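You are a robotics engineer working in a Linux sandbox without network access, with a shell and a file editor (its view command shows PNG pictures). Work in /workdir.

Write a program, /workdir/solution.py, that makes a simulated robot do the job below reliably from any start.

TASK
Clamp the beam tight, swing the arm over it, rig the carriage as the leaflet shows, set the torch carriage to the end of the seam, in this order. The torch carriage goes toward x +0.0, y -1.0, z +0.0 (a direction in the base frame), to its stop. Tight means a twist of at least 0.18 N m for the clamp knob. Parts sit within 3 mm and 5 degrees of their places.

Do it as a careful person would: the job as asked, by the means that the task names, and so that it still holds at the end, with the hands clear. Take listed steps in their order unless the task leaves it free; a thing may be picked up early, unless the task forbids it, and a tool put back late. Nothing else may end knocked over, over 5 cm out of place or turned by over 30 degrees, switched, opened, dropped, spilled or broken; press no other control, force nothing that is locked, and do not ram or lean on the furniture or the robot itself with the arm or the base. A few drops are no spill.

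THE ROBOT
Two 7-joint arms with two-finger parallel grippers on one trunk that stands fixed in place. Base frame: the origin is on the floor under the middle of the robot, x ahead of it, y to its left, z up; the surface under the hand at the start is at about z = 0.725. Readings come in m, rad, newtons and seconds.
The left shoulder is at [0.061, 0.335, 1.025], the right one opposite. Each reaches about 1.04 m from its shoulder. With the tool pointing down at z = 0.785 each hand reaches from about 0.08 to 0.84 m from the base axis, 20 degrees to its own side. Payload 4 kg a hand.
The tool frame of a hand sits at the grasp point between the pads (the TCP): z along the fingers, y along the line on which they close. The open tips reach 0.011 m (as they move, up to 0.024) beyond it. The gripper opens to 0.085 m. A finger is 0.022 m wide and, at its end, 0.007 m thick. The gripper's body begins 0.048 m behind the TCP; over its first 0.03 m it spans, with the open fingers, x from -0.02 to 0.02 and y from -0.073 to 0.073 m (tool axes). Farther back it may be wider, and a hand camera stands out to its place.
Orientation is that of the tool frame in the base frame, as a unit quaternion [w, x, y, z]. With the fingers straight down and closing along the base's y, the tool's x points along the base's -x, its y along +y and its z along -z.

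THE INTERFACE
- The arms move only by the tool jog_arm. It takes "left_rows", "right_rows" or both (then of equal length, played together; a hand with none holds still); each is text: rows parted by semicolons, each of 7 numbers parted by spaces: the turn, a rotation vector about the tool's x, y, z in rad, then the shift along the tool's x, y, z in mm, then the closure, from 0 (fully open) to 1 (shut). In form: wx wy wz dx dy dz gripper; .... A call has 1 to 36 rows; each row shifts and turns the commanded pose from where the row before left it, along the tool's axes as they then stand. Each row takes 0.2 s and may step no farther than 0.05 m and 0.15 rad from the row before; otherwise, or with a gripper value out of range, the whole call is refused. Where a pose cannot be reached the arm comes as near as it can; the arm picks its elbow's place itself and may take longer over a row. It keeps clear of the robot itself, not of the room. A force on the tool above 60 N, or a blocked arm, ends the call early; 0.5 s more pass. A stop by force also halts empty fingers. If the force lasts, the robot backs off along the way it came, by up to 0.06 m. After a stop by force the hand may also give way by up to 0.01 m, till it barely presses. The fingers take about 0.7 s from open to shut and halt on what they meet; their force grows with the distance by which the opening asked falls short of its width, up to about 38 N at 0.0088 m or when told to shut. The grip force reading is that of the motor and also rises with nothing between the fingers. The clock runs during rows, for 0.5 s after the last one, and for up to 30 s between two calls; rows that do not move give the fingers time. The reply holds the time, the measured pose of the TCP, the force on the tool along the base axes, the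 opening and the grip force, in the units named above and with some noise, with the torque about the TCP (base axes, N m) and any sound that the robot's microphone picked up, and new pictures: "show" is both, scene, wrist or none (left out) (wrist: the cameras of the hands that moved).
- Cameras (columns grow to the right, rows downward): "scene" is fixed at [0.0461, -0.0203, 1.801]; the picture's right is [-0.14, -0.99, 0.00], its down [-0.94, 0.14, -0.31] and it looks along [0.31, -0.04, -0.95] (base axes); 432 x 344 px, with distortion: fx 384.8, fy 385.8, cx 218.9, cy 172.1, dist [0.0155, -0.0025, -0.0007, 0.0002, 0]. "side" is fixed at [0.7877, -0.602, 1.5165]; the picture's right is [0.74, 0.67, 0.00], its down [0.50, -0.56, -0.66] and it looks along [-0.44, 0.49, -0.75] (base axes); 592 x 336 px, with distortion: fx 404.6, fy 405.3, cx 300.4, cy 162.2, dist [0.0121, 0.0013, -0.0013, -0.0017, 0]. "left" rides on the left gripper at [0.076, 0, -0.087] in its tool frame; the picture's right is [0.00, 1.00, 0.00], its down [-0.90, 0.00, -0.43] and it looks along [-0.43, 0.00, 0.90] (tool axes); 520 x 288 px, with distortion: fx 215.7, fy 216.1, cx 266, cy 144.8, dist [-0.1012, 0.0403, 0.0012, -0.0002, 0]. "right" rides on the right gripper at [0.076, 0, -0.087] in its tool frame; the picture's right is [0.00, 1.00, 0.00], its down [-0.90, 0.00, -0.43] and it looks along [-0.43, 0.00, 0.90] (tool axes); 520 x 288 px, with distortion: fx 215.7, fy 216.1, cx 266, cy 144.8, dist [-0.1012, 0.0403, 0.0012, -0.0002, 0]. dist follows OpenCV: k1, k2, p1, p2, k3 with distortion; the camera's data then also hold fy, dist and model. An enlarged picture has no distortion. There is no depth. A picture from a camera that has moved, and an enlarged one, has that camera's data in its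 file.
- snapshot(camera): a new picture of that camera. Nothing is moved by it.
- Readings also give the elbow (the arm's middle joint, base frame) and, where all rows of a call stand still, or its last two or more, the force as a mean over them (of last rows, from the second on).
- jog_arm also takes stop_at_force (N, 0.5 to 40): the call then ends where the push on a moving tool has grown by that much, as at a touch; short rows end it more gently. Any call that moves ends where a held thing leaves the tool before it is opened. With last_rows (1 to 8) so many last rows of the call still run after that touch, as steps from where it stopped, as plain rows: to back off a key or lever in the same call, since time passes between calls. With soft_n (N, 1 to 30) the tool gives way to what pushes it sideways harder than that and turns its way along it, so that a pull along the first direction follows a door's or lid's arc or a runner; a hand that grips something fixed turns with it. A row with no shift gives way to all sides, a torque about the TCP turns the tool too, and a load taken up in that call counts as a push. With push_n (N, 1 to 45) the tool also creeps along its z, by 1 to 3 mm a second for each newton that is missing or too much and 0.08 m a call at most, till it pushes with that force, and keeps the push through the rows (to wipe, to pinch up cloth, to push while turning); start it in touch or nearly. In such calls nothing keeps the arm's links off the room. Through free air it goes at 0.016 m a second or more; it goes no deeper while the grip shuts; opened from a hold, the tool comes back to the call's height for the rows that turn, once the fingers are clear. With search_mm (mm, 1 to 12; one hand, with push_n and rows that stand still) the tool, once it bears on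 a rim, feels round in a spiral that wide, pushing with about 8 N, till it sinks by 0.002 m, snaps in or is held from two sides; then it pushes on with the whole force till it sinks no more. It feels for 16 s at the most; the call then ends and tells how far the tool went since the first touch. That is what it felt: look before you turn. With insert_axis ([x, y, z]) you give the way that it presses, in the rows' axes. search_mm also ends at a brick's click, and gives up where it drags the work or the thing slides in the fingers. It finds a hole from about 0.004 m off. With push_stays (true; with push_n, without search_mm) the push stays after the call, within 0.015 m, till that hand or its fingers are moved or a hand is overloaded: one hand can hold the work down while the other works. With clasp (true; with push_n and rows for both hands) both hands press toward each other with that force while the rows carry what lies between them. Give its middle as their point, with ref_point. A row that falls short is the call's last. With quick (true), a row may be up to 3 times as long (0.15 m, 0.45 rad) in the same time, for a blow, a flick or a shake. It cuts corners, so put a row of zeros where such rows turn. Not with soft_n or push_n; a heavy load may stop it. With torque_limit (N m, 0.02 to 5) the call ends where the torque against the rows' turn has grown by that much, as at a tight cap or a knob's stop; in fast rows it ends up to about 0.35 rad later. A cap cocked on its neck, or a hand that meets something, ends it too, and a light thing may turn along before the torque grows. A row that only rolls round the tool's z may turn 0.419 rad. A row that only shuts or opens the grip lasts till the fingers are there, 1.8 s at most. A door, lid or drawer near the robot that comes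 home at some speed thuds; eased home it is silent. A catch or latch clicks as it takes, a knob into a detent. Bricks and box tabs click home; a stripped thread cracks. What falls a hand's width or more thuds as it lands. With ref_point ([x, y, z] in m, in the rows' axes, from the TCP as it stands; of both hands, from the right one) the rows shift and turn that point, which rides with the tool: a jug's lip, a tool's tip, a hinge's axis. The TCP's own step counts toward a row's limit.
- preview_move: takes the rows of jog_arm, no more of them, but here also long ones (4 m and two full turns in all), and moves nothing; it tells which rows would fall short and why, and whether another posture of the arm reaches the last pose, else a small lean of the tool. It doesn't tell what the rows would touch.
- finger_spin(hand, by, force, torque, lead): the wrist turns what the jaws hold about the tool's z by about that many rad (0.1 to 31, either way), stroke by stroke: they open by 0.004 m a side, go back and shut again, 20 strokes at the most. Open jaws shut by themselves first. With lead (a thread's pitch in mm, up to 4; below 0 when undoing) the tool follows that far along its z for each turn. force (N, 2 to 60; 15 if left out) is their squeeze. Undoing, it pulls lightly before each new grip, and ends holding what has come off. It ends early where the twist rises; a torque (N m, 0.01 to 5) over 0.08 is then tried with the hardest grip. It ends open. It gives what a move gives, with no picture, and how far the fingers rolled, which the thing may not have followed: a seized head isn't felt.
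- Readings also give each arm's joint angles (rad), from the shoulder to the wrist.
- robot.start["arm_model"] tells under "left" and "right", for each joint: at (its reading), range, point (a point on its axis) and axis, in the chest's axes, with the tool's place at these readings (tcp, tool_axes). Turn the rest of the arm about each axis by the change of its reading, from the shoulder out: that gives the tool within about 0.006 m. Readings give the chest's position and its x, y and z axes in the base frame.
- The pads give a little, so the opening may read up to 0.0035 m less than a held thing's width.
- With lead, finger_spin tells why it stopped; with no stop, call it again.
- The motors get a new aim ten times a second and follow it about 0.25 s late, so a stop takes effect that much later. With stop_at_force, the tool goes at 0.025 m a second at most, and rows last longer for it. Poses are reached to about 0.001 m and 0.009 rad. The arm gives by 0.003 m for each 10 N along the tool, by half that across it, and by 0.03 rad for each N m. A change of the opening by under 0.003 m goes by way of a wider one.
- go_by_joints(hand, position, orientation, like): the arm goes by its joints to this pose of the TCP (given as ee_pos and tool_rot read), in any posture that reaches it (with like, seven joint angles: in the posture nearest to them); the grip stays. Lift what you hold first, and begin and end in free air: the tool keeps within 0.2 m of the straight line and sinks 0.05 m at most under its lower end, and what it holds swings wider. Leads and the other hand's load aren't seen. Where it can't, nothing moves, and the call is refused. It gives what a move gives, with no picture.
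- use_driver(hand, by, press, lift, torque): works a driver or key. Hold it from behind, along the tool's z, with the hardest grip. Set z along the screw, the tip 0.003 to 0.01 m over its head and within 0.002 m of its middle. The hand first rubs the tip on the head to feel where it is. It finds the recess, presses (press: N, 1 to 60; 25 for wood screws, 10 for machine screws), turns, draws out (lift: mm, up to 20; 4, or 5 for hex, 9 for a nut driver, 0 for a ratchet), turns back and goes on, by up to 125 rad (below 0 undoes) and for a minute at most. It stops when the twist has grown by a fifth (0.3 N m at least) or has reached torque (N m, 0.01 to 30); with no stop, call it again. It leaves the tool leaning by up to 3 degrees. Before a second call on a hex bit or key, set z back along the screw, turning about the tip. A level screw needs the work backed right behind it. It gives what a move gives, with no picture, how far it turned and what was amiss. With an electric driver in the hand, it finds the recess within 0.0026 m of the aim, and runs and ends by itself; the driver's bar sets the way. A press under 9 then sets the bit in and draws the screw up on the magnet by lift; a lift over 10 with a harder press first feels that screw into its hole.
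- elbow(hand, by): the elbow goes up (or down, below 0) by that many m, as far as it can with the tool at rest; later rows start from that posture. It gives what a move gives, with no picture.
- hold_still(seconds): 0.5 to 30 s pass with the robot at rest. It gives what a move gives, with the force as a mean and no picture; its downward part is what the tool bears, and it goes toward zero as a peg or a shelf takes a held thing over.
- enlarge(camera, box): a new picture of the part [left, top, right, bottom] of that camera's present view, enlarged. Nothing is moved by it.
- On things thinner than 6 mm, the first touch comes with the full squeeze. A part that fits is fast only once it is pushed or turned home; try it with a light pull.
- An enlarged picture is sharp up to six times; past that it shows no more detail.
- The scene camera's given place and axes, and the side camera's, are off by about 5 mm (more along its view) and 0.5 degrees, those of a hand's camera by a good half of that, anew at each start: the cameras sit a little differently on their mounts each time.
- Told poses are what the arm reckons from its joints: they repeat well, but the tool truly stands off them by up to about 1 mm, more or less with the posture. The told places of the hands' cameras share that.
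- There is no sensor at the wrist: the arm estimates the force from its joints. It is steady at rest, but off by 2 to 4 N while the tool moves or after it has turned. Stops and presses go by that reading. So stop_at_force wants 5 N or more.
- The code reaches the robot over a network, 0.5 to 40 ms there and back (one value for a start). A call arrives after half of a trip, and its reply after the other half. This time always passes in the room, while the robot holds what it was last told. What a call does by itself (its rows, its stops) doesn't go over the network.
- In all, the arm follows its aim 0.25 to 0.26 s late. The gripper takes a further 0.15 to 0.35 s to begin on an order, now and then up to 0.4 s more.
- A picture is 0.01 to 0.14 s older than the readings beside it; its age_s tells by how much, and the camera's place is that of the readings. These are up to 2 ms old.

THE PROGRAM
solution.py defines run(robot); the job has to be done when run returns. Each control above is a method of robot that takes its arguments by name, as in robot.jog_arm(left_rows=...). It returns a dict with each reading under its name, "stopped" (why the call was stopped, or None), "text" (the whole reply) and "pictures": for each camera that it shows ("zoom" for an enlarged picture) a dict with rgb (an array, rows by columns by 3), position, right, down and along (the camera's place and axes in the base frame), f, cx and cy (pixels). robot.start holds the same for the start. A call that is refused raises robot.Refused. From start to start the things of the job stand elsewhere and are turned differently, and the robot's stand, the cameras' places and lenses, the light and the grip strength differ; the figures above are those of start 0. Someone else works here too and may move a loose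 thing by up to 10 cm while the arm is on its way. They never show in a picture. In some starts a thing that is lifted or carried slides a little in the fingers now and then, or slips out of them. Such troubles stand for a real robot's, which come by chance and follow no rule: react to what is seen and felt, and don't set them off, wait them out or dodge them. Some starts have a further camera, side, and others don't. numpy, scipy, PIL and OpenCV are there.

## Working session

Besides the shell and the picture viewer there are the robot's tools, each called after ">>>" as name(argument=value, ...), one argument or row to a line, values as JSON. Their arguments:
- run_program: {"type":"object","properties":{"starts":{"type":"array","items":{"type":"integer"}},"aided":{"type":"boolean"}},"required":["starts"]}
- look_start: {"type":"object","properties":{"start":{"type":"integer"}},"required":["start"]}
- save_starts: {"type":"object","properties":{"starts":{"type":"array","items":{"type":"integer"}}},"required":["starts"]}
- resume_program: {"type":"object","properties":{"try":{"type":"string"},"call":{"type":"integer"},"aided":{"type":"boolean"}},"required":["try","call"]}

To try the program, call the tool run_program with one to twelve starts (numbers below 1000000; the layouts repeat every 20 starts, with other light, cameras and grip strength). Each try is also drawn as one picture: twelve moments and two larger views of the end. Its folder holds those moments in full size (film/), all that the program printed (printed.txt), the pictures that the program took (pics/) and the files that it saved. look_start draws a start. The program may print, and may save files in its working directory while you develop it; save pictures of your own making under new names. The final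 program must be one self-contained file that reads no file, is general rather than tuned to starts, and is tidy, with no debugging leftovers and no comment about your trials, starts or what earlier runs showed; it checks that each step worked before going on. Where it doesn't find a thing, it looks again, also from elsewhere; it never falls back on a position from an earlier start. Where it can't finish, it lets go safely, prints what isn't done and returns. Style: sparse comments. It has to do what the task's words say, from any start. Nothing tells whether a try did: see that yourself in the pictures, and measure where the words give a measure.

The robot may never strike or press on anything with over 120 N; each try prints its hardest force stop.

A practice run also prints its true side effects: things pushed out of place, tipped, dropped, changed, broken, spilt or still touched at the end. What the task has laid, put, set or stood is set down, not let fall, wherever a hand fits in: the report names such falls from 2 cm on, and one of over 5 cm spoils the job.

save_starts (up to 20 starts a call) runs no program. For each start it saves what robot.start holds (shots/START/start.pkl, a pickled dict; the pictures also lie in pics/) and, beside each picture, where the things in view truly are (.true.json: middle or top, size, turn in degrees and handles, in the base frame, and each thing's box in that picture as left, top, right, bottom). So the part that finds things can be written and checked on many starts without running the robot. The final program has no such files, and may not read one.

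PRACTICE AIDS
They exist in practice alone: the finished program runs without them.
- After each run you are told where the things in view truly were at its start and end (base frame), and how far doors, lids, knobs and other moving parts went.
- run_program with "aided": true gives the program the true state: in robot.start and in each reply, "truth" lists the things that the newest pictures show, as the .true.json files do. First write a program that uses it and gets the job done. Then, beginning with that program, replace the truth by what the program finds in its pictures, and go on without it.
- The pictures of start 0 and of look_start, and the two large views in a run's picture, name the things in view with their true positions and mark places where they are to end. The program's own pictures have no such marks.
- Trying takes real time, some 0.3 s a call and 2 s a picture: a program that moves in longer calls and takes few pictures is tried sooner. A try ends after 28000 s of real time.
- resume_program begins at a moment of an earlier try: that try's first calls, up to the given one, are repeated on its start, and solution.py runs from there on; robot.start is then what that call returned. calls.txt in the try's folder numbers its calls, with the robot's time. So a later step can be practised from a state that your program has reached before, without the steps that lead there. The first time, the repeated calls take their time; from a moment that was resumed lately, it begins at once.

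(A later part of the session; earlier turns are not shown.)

>>> run_program(
  starts=[307,308,309,310,311,312,313,314,315,316,317,318],
)

```text
start 307: the program ran to its end; ended at 1118 s after 559 calls; force stops 0; side effects: none; picture: runs/038_start307/film.png
truly, at the start (base frame, m): short tacked beam middle [0.228, -0.03, 0.737], turned -82.0 degrees; clamp strap middle [0.456, 0.303, 0.731], turned -82.0 degrees; clamp strap middle [0.591, -0.138, 0.731], turned -135.0 degrees; brake disc middle [0.386, 0.395, 0.73], turned 66.0 degrees; mini wire spool middle [0.553, 0.269, 0.738], turned -112.0 degrees; clamp knob middle [0.345, 0.248, 0.733], turned 166.0 degrees; clamp knob middle [0.594, -0.364, 0.733], turned 159.0 degrees; machine torch middle [0.42, -0.383, 0.798], turned -113.0 degrees; push handle middle [0.394, -0.443, 0.835], turned -113.0 degrees; spool cap middle [0.508, 0.412, 0.733], turned 172.0 degrees; torch carriage middle [0.461, 0.075, 0.767], slid to 0.0 (shut 0.0, open 0.22); swing arm middle [0.461, 0.015, 0.861], turned to 0.0 degrees (shut 0.0, open 90.0); torch block middle [0.408, -0.41, 0.771], turned -113.0 degrees; seam rig leaflet middle [0.76, -0.005, 0.858], turned -94.0 degrees
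truly, at the end (base frame, m): short tacked beam middle [0.351, -0.049, 0.759], turned -90.0 degrees; clamp strap middle [0.32, 0.11, 0.778], turned -90.0 degrees; clamp strap middle [0.32, -0.21, 0.778], turned -90.0 degrees; brake disc middle [0.461, -0.1, 0.782], turned 120.0 degrees; mini wire spool middle [0.461, -0.1, 0.8], turned 164.0 degrees; clamp knob middle [0.32, 0.11, 0.792], turned 149.0 degrees; clamp knob middle [0.32, -0.21, 0.792], turned 128.0 degrees; machine torch middle [0.351, -0.16, 0.85], turned -105.0 degrees; push handle middle [0.461, -0.204, 0.795], turned 0.0 degrees; spool cap middle [0.461, -0.1, 0.821], turned 102.0 degrees; torch carriage middle [0.461, -0.145, 0.767], slid to 0.22 (shut 0.0, open 0.22); torch block middle [0.408, -0.41, 0.771], turned -113.0 degrees
truly, parts that move: torch carriage slides from 0 (shut) to 220 (open) mm: 0 at the start, 0 to 220 on the way, 220 at the end; swing arm turns from 0 (shut) to 90 (open) degrees: 0 at the start, 0 to 90 on the way, 90 at the end

start 308: the program ran to its end; ended at 1115 s after 553 calls; force stops 0; side effects: none; picture: runs/038_start308/film.png
truly, at the start (base frame, m): short tacked beam middle [0.44, -0.018, 0.737], turned -92.0 degrees; clamp strap middle [0.657, 0.279, 0.731], turned -57.0 degrees; clamp strap middle [0.771, -0.421, 0.731], turned -32.0 degrees; brake disc middle [0.55, 0.4, 0.73], turned 45.0 degrees; mini wire spool middle [0.452, 0.411, 0.738], turned -78.0 degrees; clamp knob middle [0.575, 0.275, 0.733], turned -118.0 degrees; clamp knob middle [0.747, -0.167, 0.733], turned -21.0 degrees; machine torch middle [0.769, -0.235, 0.798], turned -91.0 degrees; push handle middle [0.768, -0.3, 0.835], turned -91.0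 degrees; spool cap middle [0.717, 0.38, 0.733], turned -161.0 degrees; torch carriage middle [0.661, 0.125, 0.767], slid to 0.0 (shut 0.0, open 0.22); swing arm middle [0.661, 0.065, 0.861], turned to 0.0 degrees (shut 0.0, open 90.0); seam rig leaflet middle [0.877, 0.101, 0.858], turned -100.0 degrees; torch block middle [0.768, -0.265, 0.771], turned -91.0 degrees
truly, at the end (base frame, m): short tacked beam middle [0.551, 0.0, 0.759], turned -90.0 degrees; clamp strap middle [0.521, 0.16, 0.778], turned -90.0 degrees; clamp strap middle [0.52, -0.159, 0.778], turned 90.0 degrees; brake disc middle [0.661, -0.049, 0.782], turned 96.0 degrees; mini wire spool middle [0.661, -0.05, 0.8], turned -13.0 degrees; clamp knob middle [0.52, 0.16, 0.792], turned -148.0 degrees; clamp knob middle [0.52, -0.16, 0.792], turned -51.0 degrees; machine torch middle [0.551, -0.11, 0.85], turned -90.0 degrees; push handle middle [0.661, -0.154, 0.795], turned -14.0 degrees; spool cap middle [0.661, -0.05, 0.821], turned 133.0 degrees; torch carriage middle [0.661, -0.095, 0.767], slid to 0.22 (shut 0.0, open 0.22)
truly, parts that move: torch carriage slides from 0 (shut) to 220 (open) mm: 0 at the start, 0 to 220 on the way, 220 at the end; swing arm turns from 0 (shut) to 90 (open) degrees: 0 at the start, 0 to 90 on the way, 90 at the end

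start 309: the program ran to its end; ended at 1135 s after 552 calls; force stops 0; side effects: none; picture: runs/038_start309/film.png
truly, at the start (base frame, m): short tacked beam middle [0.565, 0.115, 0.737], turned 99.0 degrees; clamp strap middle [0.246, 0.446, 0.731], turned 37.0 degrees; clamp strap middle [0.341, -0.394, 0.731], turned -82.0 degrees; brake disc middle [0.339, 0.393, 0.73], turned 114.0 degrees; mini wire spool middle [0.531, 0.352, 0.738], turned -8.0 degrees; clamp knob middle [0.378, 0.321, 0.733], turned 14.0 degrees; clamp knob middle [0.221, 0.086, 0.733], turned -155.0 degrees; machine torch middle [0.521, -0.281, 0.798], turned -65.0 degrees; push handle middle [0.549, -0.339, 0.835], turned -65.0 degrees; spool cap middle [0.322, 0.304, 0.733], turned -175.0 degrees; torch carriage middle [0.461, 0.125, 0.767], slid to 0.0 (shut 0.0, open 0.22); swing arm middle [0.461, 0.065, 0.861], turned to 0.0 degrees (shut 0.0, open 90.0); torch block middle [0.534, -0.308, 0.771], turned -65.0 degrees; seam rig leaflet middle [0.745, 0.057, 0.858], turned -84.0 degrees
truly, at the end (base frame, m): short tacked beam middle [0.351, 0.0, 0.759], turned 90.0 degrees; clamp strap middle [0.32, 0.16, 0.778], turned 90.0 degrees; clamp strap middle [0.32, -0.16, 0.778], turned -90.0 degrees; brake disc middle [0.462, -0.05, 0.782], turned 160.0 degrees; mini wire spool middle [0.461, -0.05, 0.8], turned 60.0 degrees; clamp knob middle [0.32, 0.16, 0.792], turned -18.0 degrees; clamp knob middle [0.32, -0.16, 0.792], turned 169.0 degrees; machine torch middle [0.351, -0.11, 0.85], turned -60.0 degrees; push handle middle [0.461, -0.154, 0.795], turned 31.0 degrees; spool cap middle [0.461, -0.05, 0.821], turned -119.0 degrees; torch carriage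 middle [0.461, -0.095, 0.767], slid to 0.22 (shut 0.0, open 0.22); torch block middle [0.534, -0.308, 0.771], turned -65.0 degrees
truly, parts that move: torch carriage slides from 0 (shut) to 220 (open) mm: 0 at the start, 0 to 220 on the way, 220 at the end; swing arm turns from 0 (shut) to 90 (open) degrees: 0 at the start, 0 to 90 on the way, 90 at the end

start 310: the program ran to its end; ended at 1175 s after 592 calls; force stops 0; side effects: none; picture: runs/038_start310/film.png
truly, at the start (base frame, m): short tacked beam middle [0.337, 0.001, 0.737], turned -90.0 degrees; clamp strap middle [0.582, 0.319, 0.731], turned -163.0 degrees; clamp strap middle [0.645, -0.452, 0.731], turned -146.0 degrees; brake disc middle [0.439, 0.442, 0.73], turned 73.0 degrees; mini wire spool middle [0.541, 0.487, 0.738], turned -21.0 degrees; clamp knob middle [0.397, 0.284, 0.733], turned 174.0 degrees; clamp knob middle [0.648, -0.098, 0.733], turned 176.0 degrees; machine torch middle [0.435, -0.322, 0.798], turned -97.0 degrees; push handle middle [0.427, -0.386, 0.835], turned -97.0 degrees; spool cap middle [0.327, 0.378, 0.733], turned 32.0 degrees; torch carriage middle [0.561, 0.125, 0.767], slid to 0.0 (shut 0.0, open 0.22); swing arm middle [0.561, 0.065, 0.861], turned to 0.0 degrees (shut 0.0, open 90.0); torch block middle [0.431, -0.351, 0.771], turned -97.0 degrees
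truly, at the end (base frame, m): short tacked beam middle [0.451, 0.0, 0.759], turned -90.0 degrees; clamp strap middle [0.42, 0.16, 0.778], turned -90.0 degrees; clamp strap middle [0.421, -0.16, 0.778], turned -90.0 degrees; brake disc middle [0.561, -0.05, 0.782], turned 116.0 degrees; mini wire spool middle [0.561, -0.05, 0.8], turned 39.0 degrees; clamp knob middle [0.42, 0.16, 0.792], turned 148.0 degrees; clamp knob middle [0.42, -0.16, 0.792], turned 156.0 degrees; machine torch middle [0.451, -0.11, 0.85], turned -90.0 degrees; push handle middle [0.561, -0.154, 0.795], turned 0.0 degrees; spool cap middle [0.561, -0.05, 0.821], turned 61.0 degrees; torch carriage middle [0.561, -0.095, 0.767], slid to 0.22 (shut 0.0, open 0.22); torch block middle [0.431, -0.351, 0.771], turned -97.0 degrees
truly, parts that move: torch carriage slides from 0 (shut) to 220 (open) mm: 0 at the start, 0 to 220 on the way, 220 at the end; swing arm turns from 0 (shut) to 90 (open) degrees: 0 at the start, 0 to 90 on the way, 90 at the end
An attempt to fit the brake disc failed: the fingers did not close on the brake disc.

start 311: the program ran to its end; ended at 1173 s after 587 calls; force stops 0; side effects: none; picture: runs/038_start311/film.png
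truly, at the start (base frame, m): short tacked beam middle [0.294, 0.134, 0.737], turned -91.0 degrees; clamp strap middle [0.345, 0.507, 0.731], turned -155.0 degrees; clamp strap middle [0.384, -0.272, 0.731], turned 168.0 degrees; brake disc middle [0.436, 0.325, 0.73], turned 25.0 degrees; mini wire spool middle [0.597, 0.457, 0.738], turned -95.0 degrees; clamp knob middle [0.556, 0.37, 0.733], turned 112.0 degrees; clamp knob middle [0.585, 0.051, 0.733], turned -76.0 degrees; machine torch middle [0.534, -0.279, 0.798], turned -91.0 degrees; push handle middle [0.533, -0.344, 0.835], turned -91.0 degrees; spool cap middle [0.408, 0.456, 0.733], turned 171.0 degrees; torch carriage middle [0.511, 0.175, 0.767], slid to 0.0 (shut 0.0, open 0.22); swing arm middle [0.511, 0.115, 0.861], turned to 0.0 degrees (shut 0.0, open 90.0); torch block middle [0.533, -0.309, 0.771], turned -91.0 degrees; seam rig leaflet middle [0.752, -0.037, 0.858], turned -98.0 degrees
truly, at the end (base frame, m): short tacked beam middle [0.401, 0.05, 0.759], turned -90.0 degrees; clamp strap middle [0.371, 0.21, 0.778], turned 89.0 degrees; clamp strap middle [0.37, -0.11, 0.778], turned 90.0 degrees; brake disc middle [0.511, 0.0, 0.782], turned 7.0 degrees; mini wire spool middle [0.511, 0.0, 0.8], turned -34.0 degrees; clamp knob middle [0.37, 0.21, 0.792], turned 91.0 degrees; clamp knob middle [0.37, -0.11, 0.792], turned -96.0 degrees; machine torch middle [0.401, -0.06, 0.85], turned -90.0 degrees; push handle middle [0.511, -0.104, 0.795], turned -14.0 degrees; spool cap middle [0.511, 0.0, 0.821], turned -153.0 degrees; torch carriage middle [0.511, -0.045, 0.767], slid to 0.22 (shut 0.0, open 0.22); torch block middle [0.533, -0.309, 0.771], turned -91.0 degrees
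truly, parts that move: torch carriage slides from 0 (shut) to 220 (open) mm: 0 at the start, 0 to 220 on the way, 220 at the end; swing arm turns from 0 (shut) to 90 (open) degrees: 0 at the start, 0 to 90 on the way, 90 at the end
An attempt to fit the brake disc failed: stopped in row 10 (left hand): the held thing left the tool; the commanded pose is now the measured one.

start 312: the program ran to its end; ended at 1117 s after 552 calls; force stops 0; side effects: none; picture: runs/038_start312/film.png
truly, at the start (base frame, m): short tacked beam middle [0.328, -0.051, 0.737], turned 99.0 degrees; clamp strap middle [0.719, 0.353, 0.731], turned -84.0 degrees; clamp strap middle [0.345, -0.411, 0.731], turned -11.0 degrees; brake disc middle [0.481, 0.42, 0.73], turned 127.0 degrees; mini wire spool middle [0.649, 0.25, 0.738], turned -166.0 degrees; clamp knob middle [0.543, 0.331, 0.733], turned 147.0 degrees; clamp knob middle [0.517, -0.472, 0.733], turned -114.0 degrees; machine torch middle [0.582, -0.299, 0.798], turned -122.0 degrees; push handle middle [0.548, -0.354, 0.835], turned -122.0 degrees; spool cap middle [0.646, 0.366, 0.733], turned -9.0 degrees; torch carriage middle [0.561, 0.125, 0.767], slid to 0.0 (shut 0.0, open 0.22); swing arm middle [0.561, 0.065, 0.861], turned to 0.0 degrees (shut 0.0, open 90.0); seam rig leaflet middle [0.83, 0.093, 0.858], turned -90.0 degrees; torch block middle [0.566, -0.324, 0.771], turned -122.0 degrees
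truly, at the end (base frame, m): short tacked beam middle [0.451, 0.001, 0.759], turned 90.0 degrees; clamp strap middle [0.42, 0.16, 0.778], turned -90.0 degrees; clamp strap middle [0.419, -0.16, 0.778], turned 90.0 degrees; brake disc middle [0.561, -0.049, 0.782], turned 180.0 degrees; mini wire spool middle [0.56, -0.05, 0.8], turned -91.0 degrees; clamp knob middle [0.42, 0.16, 0.792], turned 115.0 degrees; clamp knob middle [0.42, -0.16, 0.792], turned -147.0 degrees; machine torch middle [0.451, -0.11, 0.85], turned -120.0 degrees; push handle middle [0.561, -0.154, 0.795], turned -32.0 degrees; spool cap middle [0.561, -0.05, 0.821], turned -70.0 degrees; torch carriage middle [0.561, -0.095, 0.767], slid to 0.22 (shut 0.0, open 0.22); torch block middle [0.566, -0.324, 0.771], turned -122.0 degrees
truly, parts that move: torch carriage slides from 0 (shut) to 220 (open) mm: 0 at the start, 0 to 220 on the way, 220 at the end; swing arm turns from 0 (shut) to 90 (open) degrees: 0 at the start, 0 to 90 on the way, 90 at the end

start 313: the program ran to its end; ended at 1157 s after 587 calls; force stops 0; side effects: none; picture: runs/038_start313/film.png
truly, at the start (base frame, m): short tacked beam middle [0.247, -0.016, 0.737], turned -93.0 degrees; clamp strap middle [0.558, 0.272, 0.731], turned 80.0 degrees; clamp strap middle [0.315, -0.4, 0.731], turned -96.0 degrees; brake disc middle [0.277, 0.367, 0.73], turned 156.0 degrees; mini wire spool middle [0.383, 0.46, 0.738], turned 114.0 degrees; clamp knob middle [0.492, 0.367, 0.733], turned 94.0 degrees; clamp knob middle [0.54, -0.142, 0.733], turned 45.0 degrees; machine torch middle [0.437, -0.328, 0.798], turned -98.0 degrees; push handle middle [0.428, -0.392, 0.835], turned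 -98.0 degrees; spool cap middle [0.462, 0.266, 0.733], turned 115.0 degrees; torch carriage middle [0.461, 0.125, 0.767], slid to 0.0 (shut 0.0, open 0.22); swing arm middle [0.461, 0.065, 0.861], turned to 0.0 degrees (shut 0.0, open 90.0); torch block middle [0.433, -0.358, 0.771], turned -98.0 degrees; seam rig leaflet middle [0.735, -0.005, 0.858], turned -94.0 degrees
truly, at the end (base frame, m): short tacked beam middle [0.351, 0.0, 0.759], turned -90.0 degrees; clamp strap middle [0.32, 0.161, 0.778], turned 90.0 degrees; clamp strap middle [0.321, -0.16, 0.778], turned -90.0 degrees; brake disc middle [0.462, -0.05, 0.782], turned -154.0 degrees; mini wire spool middle [0.461, -0.05, 0.8], turned 159.0 degrees; clamp knob middle [0.32, 0.16, 0.792], turned 73.0 degrees; clamp knob middle [0.32, -0.16, 0.792], turned 12.0 degrees; machine torch middle [0.351, -0.11, 0.85], turned -89.0 degrees; push handle middle [0.461, -0.153, 0.796], turned 0.0 degrees; spool cap middle [0.461, -0.05, 0.821], turned 108.0 degrees; torch carriage middle [0.461, -0.095, 0.767], slid to 0.22 (shut 0.0, open 0.22); torch block middle [0.433, -0.358, 0.771], turned -98.0 degrees
truly, parts that move: torch carriage slides from 0 (shut) to 220 (open) mm: 0 at the start, 0 to 220 on the way, 220 at the end; swing arm turns from 0 (shut) to 90 (open) degrees: 0 at the start, 0 to 90 on the way, 90 at the end
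An attempt to fit and tighten the clamp knob failed: the clamp knob has been moved.

start 314: the program ran to its end; ended at 1140 s after 564 calls; force stops 0; side effects: none; picture: runs/038_start314/film.png
truly, at the start (base frame, m): short tacked beam middle [0.344, -0.005, 0.737], turned -84.0 degrees; clamp strap middle [0.53, 0.439, 0.731], turned -105.0 degrees; clamp strap middle [0.654, -0.181, 0.731], turned 43.0 degrees; brake disc middle [0.694, 0.267, 0.73], turned 168.0 degrees; mini wire spool middle [0.668, 0.099, 0.738], turned 94.0 degrees; clamp knob middle [0.373, 0.453, 0.733], turned 10.0 degrees; clamp knob middle [0.439, -0.272, 0.733], turned -119.0 degrees; machine torch middle [0.532, -0.323, 0.798], turned -95.0 degrees; push handle middle [0.526, -0.388, 0.835], turned -95.0 degrees; spool cap middle [0.437, 0.29, 0.733], turned 133.0 degrees; torch carriage middle [0.561, 0.125, 0.767], slid to 0.0 (shut 0.0, open 0.22); swing arm middle [0.561, 0.065, 0.861], turned to 0.0 degrees (shut 0.0, open 90.0); torch block middle [0.529, -0.353, 0.771], turned -95.0 degrees; seam rig leaflet middle [0.817, -0.088, 0.858], turned -92.0 degrees
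truly, at the end (base frame, m): short tacked beam middle [0.451, 0.0, 0.759], turned -90.0 degrees; clamp strap middle [0.419, 0.16, 0.778], turned -90.0 degrees; clamp strap middle [0.42, -0.16, 0.778], turned 90.0 degrees; brake disc middle [0.561, -0.049, 0.782], turned -130.0 degrees; mini wire spool middle [0.561, -0.05, 0.8], turned -166.0 degrees; clamp knob middle [0.42, 0.16, 0.792], turned -12.0 degrees; clamp knob middle [0.42, -0.16, 0.792], turned -175.0 degrees; machine torch middle [0.451, -0.11, 0.85], turned -90.0 degrees; push handle middle [0.561, -0.154, 0.795], turned -8.0 degrees; spool cap middle [0.561, -0.05, 0.821], turned 73.0 degrees; torch carriage middle [0.561, -0.095, 0.767], slid to 0.22 (shut 0.0, open 0.22); torch block middle [0.529, -0.353, 0.771], turned -95.0 degrees
truly, parts that move: torch carriage slides from 0 (shut) to 220 (open) mm: 0 at the start, 0 to 220 on the way, 220 at the end; swing arm turns from 0 (shut) to 90 (open) degrees: 0 at the start, 0 to 90 on the way, 90 at the end
An attempt to fit the beam failed: the beam has slipped out.

start 315: the program ran to its end; ended at 1160 s after 581 calls; force stops 0; side effects: none; picture: runs/038_start315/film.png
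truly, at the start (base frame, m): short tacked beam middle [0.295, 0.064, 0.737], turned -87.0 degrees; clamp strap middle [0.303, 0.441, 0.731], turned 60.0 degrees; clamp strap middle [0.433, -0.226, 0.731], turned 116.0 degrees; brake disc middle [0.466, 0.504, 0.73], turned -162.0 degrees; mini wire spool middle [0.45, 0.351, 0.738], turned -155.0 degrees; clamp knob middle [0.278, 0.331, 0.733], turned -107.0 degrees; clamp knob middle [0.466, -0.4, 0.733], turned -97.0 degrees; machine torch middle [0.568, -0.233, 0.798], turned -96.0 degrees; push handle middle [0.561, -0.298, 0.835], turned -96.0 degrees; spool cap middle [0.381, 0.4, 0.733], turned -102.0 degrees; torch carriage middle [0.511, 0.175, 0.767], slid to 0.0 (shut 0.0, open 0.22); swing arm middle [0.511, 0.115, 0.861], turned to 0.0 degrees (shut 0.0, open 90.0); torch block middle [0.565, -0.263, 0.771], turned -96.0 degrees; seam rig leaflet middle [0.806, 0.166, 0.858], turned -94.0 degrees
truly, at the end (base frame, m): short tacked beam middle [0.401, 0.05, 0.759], turned -90.0 degrees; clamp strap middle [0.369, 0.21, 0.778], turned 90.0 degrees; clamp strap middle [0.369, -0.11, 0.778], turned 90.0 degrees; brake disc middle [0.511, 0.001, 0.782], turned -121.0 degrees; mini wire spool middle [0.51, 0.0, 0.8], turned -77.0 degrees; clamp knob middle [0.37, 0.21, 0.792], turned -147.0 degrees; clamp knob middle [0.37, -0.11, 0.792], turned -125.0 degrees; machine torch middle [0.401, -0.06, 0.85], turned -90.0 degrees; push handle middle [0.511, -0.104, 0.795], turned -8.0 degrees; spool cap middle [0.511, 0.0, 0.821], turned -53.0 degrees; torch carriage middle [0.511, -0.045, 0.767], slid to 0.22 (shut 0.0, open 0.22)
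truly, parts that move: torch carriage slides from 0 (shut) to 220 (open) mm: 0 at the start, 0 to 220 on the way, 220 at the end; swing arm turns from 0 (shut) to 90 (open) degrees: 0 at the start, 0 to 90 on the way, 90 at the end
An attempt to fit and tighten the clamp knob failed: the fingers did not close on the clamp knob.

start 316: the program ran to its end; ended at 1157 s after 586 calls; force stops 0; side effects: none; picture: runs/038_start316/film.png
truly, at the start (base frame, m): short tacked beam middle [0.298, -0.089, 0.737], turned -87.0 degrees; clamp strap middle [0.637, 0.187, 0.731], turned -162.0 degrees; clamp strap middle [0.33, -0.392, 0.731], turned -50.0 degrees; brake disc middle [0.643, 0.283, 0.73], turned 170.0 degrees; mini wire spool middle [0.413, 0.251, 0.738], turned -77.0 degrees; clamp knob middle [0.548, 0.361, 0.733], turned -129.0 degrees; clamp knob middle [0.257, -0.311, 0.733], turned 11.0 degrees; machine torch middle [0.606, -0.348, 0.798], turned -87.0 degrees; push handle middle [0.61, -0.413, 0.835], turned -87.0 degrees; spool cap middle [0.326, 0.23, 0.733], turned -119.0 degrees; torch carriage middle [0.511, 0.075, 0.767], slid to 0.0 (shut 0.0, open 0.22); swing arm middle [0.511, 0.015, 0.861], turned to 0.0 degrees (shut 0.0, open 90.0); torch block middle [0.608, -0.378, 0.771], turned -87.0 degrees; seam rig leaflet middle [0.806, -0.033, 0.858], turned -94.0 degrees
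truly, at the end (base frame, m): short tacked beam middle [0.401, -0.05, 0.759], turned -90.0 degrees; clamp strap middle [0.37, 0.11, 0.778], turned -90.0 degrees; clamp strap middle [0.37, -0.209, 0.778], turned -90.0 degrees; brake disc middle [0.511, -0.1, 0.782], turned -85.0 degrees; mini wire spool middle [0.511, -0.099, 0.8], turned -151.0 degrees; clamp knob middle [0.37, 0.11, 0.792], turned -151.0 degrees; clamp knob middle [0.37, -0.21, 0.792], turned -12.0 degrees; machine torch middle [0.401, -0.16, 0.85], turned -90.0 degrees; push handle middle [0.511, -0.204, 0.795], turned -11.0 degrees; spool cap middle [0.511, -0.1, 0.821], turned -152.0 degrees; torch carriage middle [0.511, -0.145, 0.767], slid to 0.22 (shut 0.0, open 0.22); torch block middle [0.608, -0.378, 0.771], turned -87.0 degrees
truly, parts that move: torch carriage slides from 0 (shut) to 220 (open) mm: 0 at the start, 0 to 220 on the way, 220 at the end; swing arm turns from 0 (shut) to 90 (open) degrees: 0 at the start, 0 to 90 on the way, 90 at the end
An attempt to fit the brake disc failed: stopped in row 19 (left hand): the held thing left the tool; the commanded pose is now the measured one.

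start 317: the program ran to its end; ended at 1120 s after 551 calls; force stops 0; side effects: none; picture: runs/038_start317/film.png
truly, at the start (base frame, m): short tacked beam middle [0.376, -0.041, 0.737], turned 87.0 degrees; clamp strap middle [0.547, 0.538, 0.731], turned -177.0 degrees; clamp strap middle [0.722, -0.386, 0.731], turned -117.0 degrees; brake disc middle [0.657, 0.33, 0.73], turned -40.0 degrees; mini wire spool middle [0.459, 0.347, 0.738], turned -78.0 degrees; clamp knob middle [0.375, 0.279, 0.733], turned 100.0 degrees; clamp knob middle [0.7, -0.096, 0.733], turned -102.0 degrees; machine torch middle [0.658, -0.248, 0.798], turned -111.0 degrees; push handle middle [0.634, -0.309, 0.835], turned -111.0 degrees; spool cap middle [0.721, 0.311, 0.733], turned -117.0 degrees; torch carriage middle [0.611, 0.175, 0.767], slid to 0.0 (shut 0.0, open 0.22); swing arm middle [0.611, 0.115, 0.861], turned to 0.0 degrees (shut 0.0, open 90.0); torch block middle [0.647, -0.276, 0.771], turned -111.0 degrees
truly, at the end (base frame, m): short tacked beam middle [0.501, 0.051, 0.759], turned 90.0 degrees; clamp strap middle [0.47, 0.21, 0.778], turned 90.0 degrees; clamp strap middle [0.469, -0.11, 0.778], turned -90.0 degrees; brake disc middle [0.612, 0.0, 0.782], turned 23.0 degrees; mini wire spool middle [0.611, 0.0, 0.8], turned -5.0 degrees; clamp knob middle [0.47, 0.21, 0.792], turned 70.0 degrees; clamp knob middle [0.47, -0.11, 0.792], turned -129.0 degrees; machine torch middle [0.501, -0.06, 0.85], turned -105.0 degrees; push handle middle [0.611, -0.104, 0.795], turned -31.0 degrees; spool cap middle [0.611, 0.0, 0.821], turned -180.0 degrees; torch carriage middle [0.611, -0.045, 0.767], slid to 0.22 (shut 0.0, open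 0.22)
truly, parts that move: torch carriage slides from 0 (shut) to 220 (open) mm: 0 at the start, 0 to 220 on the way, 220 at the end; swing arm turns from 0 (shut) to 90 (open) degrees: 0 at the start, 0 to 90 on the way, 90 at the end

start 318: the program ran to its end; ended at 1092 s after 546 calls; force stops 0; side effects: none; picture: runs/038_start318/film.png
truly, at the start (base frame, m): short tacked beam middle [0.351, 0.101, 0.737], turned 94.0 degrees; clamp strap middle [0.521, 0.5, 0.731], turned 109.0 degrees; clamp strap middle [0.487, -0.179, 0.731], turned 172.0 degrees; brake disc middle [0.381, 0.527, 0.73], turned -89.0 degrees; mini wire spool middle [0.583, 0.652, 0.738], turned -116.0 degrees; clamp knob middle [0.453, 0.442, 0.733], turned -70.0 degrees; clamp knob middle [0.4, -0.14, 0.733], turned 110.0 degrees; machine torch middle [0.666, -0.11, 0.798], turned -118.0 degrees; push handle middle [0.635, -0.168, 0.835], turned -118.0 degrees; spool cap middle [0.698, 0.319, 0.733], turned 133.0 degrees; torch carriage middle [0.561, 0.275, 0.767], slid to 0.0 (shut 0.0, open 0.22); swing arm middle [0.561, 0.215, 0.861], turned to 0.0 degrees (shut 0.0, open 90.0); torch block middle [0.652, -0.137, 0.771], turned -118.0 degrees
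truly, at the end (base frame, m): short tacked beam middle [0.451, 0.15, 0.759], turned 90.0 degrees; clamp strap middle [0.419, 0.311, 0.778], turned 90.0 degrees; clamp strap middle [0.421, -0.009, 0.778], turned 90.0 degrees; brake disc middle [0.56, 0.1, 0.782], turned -58.0 degrees; mini wire spool middle [0.561, 0.099, 0.8], turned -76.0 degrees; clamp knob middle [0.42, 0.31, 0.792], turned -105.0 degrees; clamp knob middle [0.42, -0.01, 0.792], turned 73.0 degrees; machine torch middle [0.451, 0.04, 0.85], turned -120.0 degrees; push handle middle [0.561, -0.004, 0.795], turned 0.0 degrees; spool cap middle [0.561, 0.1, 0.821], turned 79.0 degrees; torch carriage middle [0.561, 0.055, 0.767], slid to 0.22 (shut 0.0, open 0.22)
truly, parts that move: torch carriage slides from 0 (shut) to 220 (open) mm: 0 at the start, 0 to 220 on the way, 220 at the end; swing arm turns from 0 (shut) to 90 (open) degrees: 0 at the start, 0 to 90 on the way, 90 at the end
```

View /workdir/runs/038_start314/film.png

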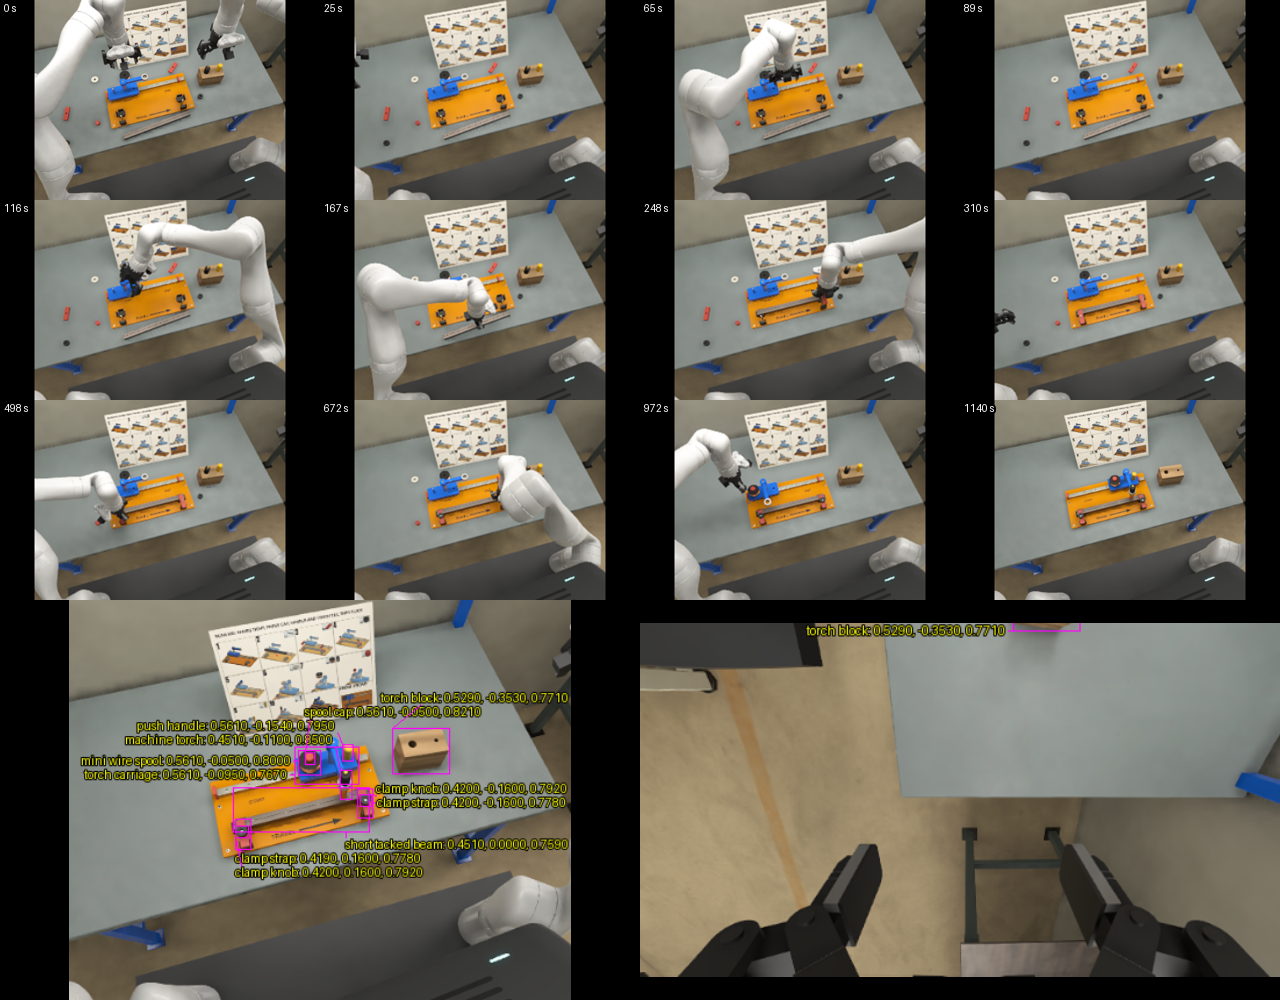

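```bash
cd /workdir; md5sum solution.py runs/038_start314/solution.py; f=$(ls runs/038_start314/pics/*.png | tail -1); echo $f; ls runs/038_start314/pics/*.png | wc -l; cp $f pics/last314.png
```

```text
8a6f19cfd0574d9223a2630179d27f45  solution.py
8a6f19cfd0574d9223a2630179d27f45  runs/038_start314/solution.py
runs/038_start314/pics/609_zoom.png
102
```

View /workdir/pics/last314.png

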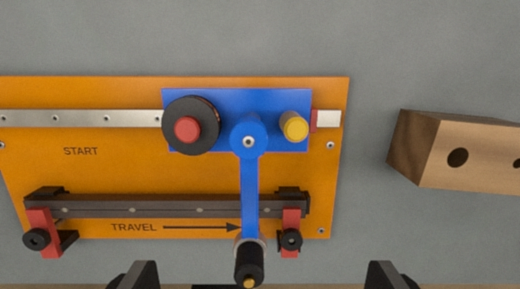

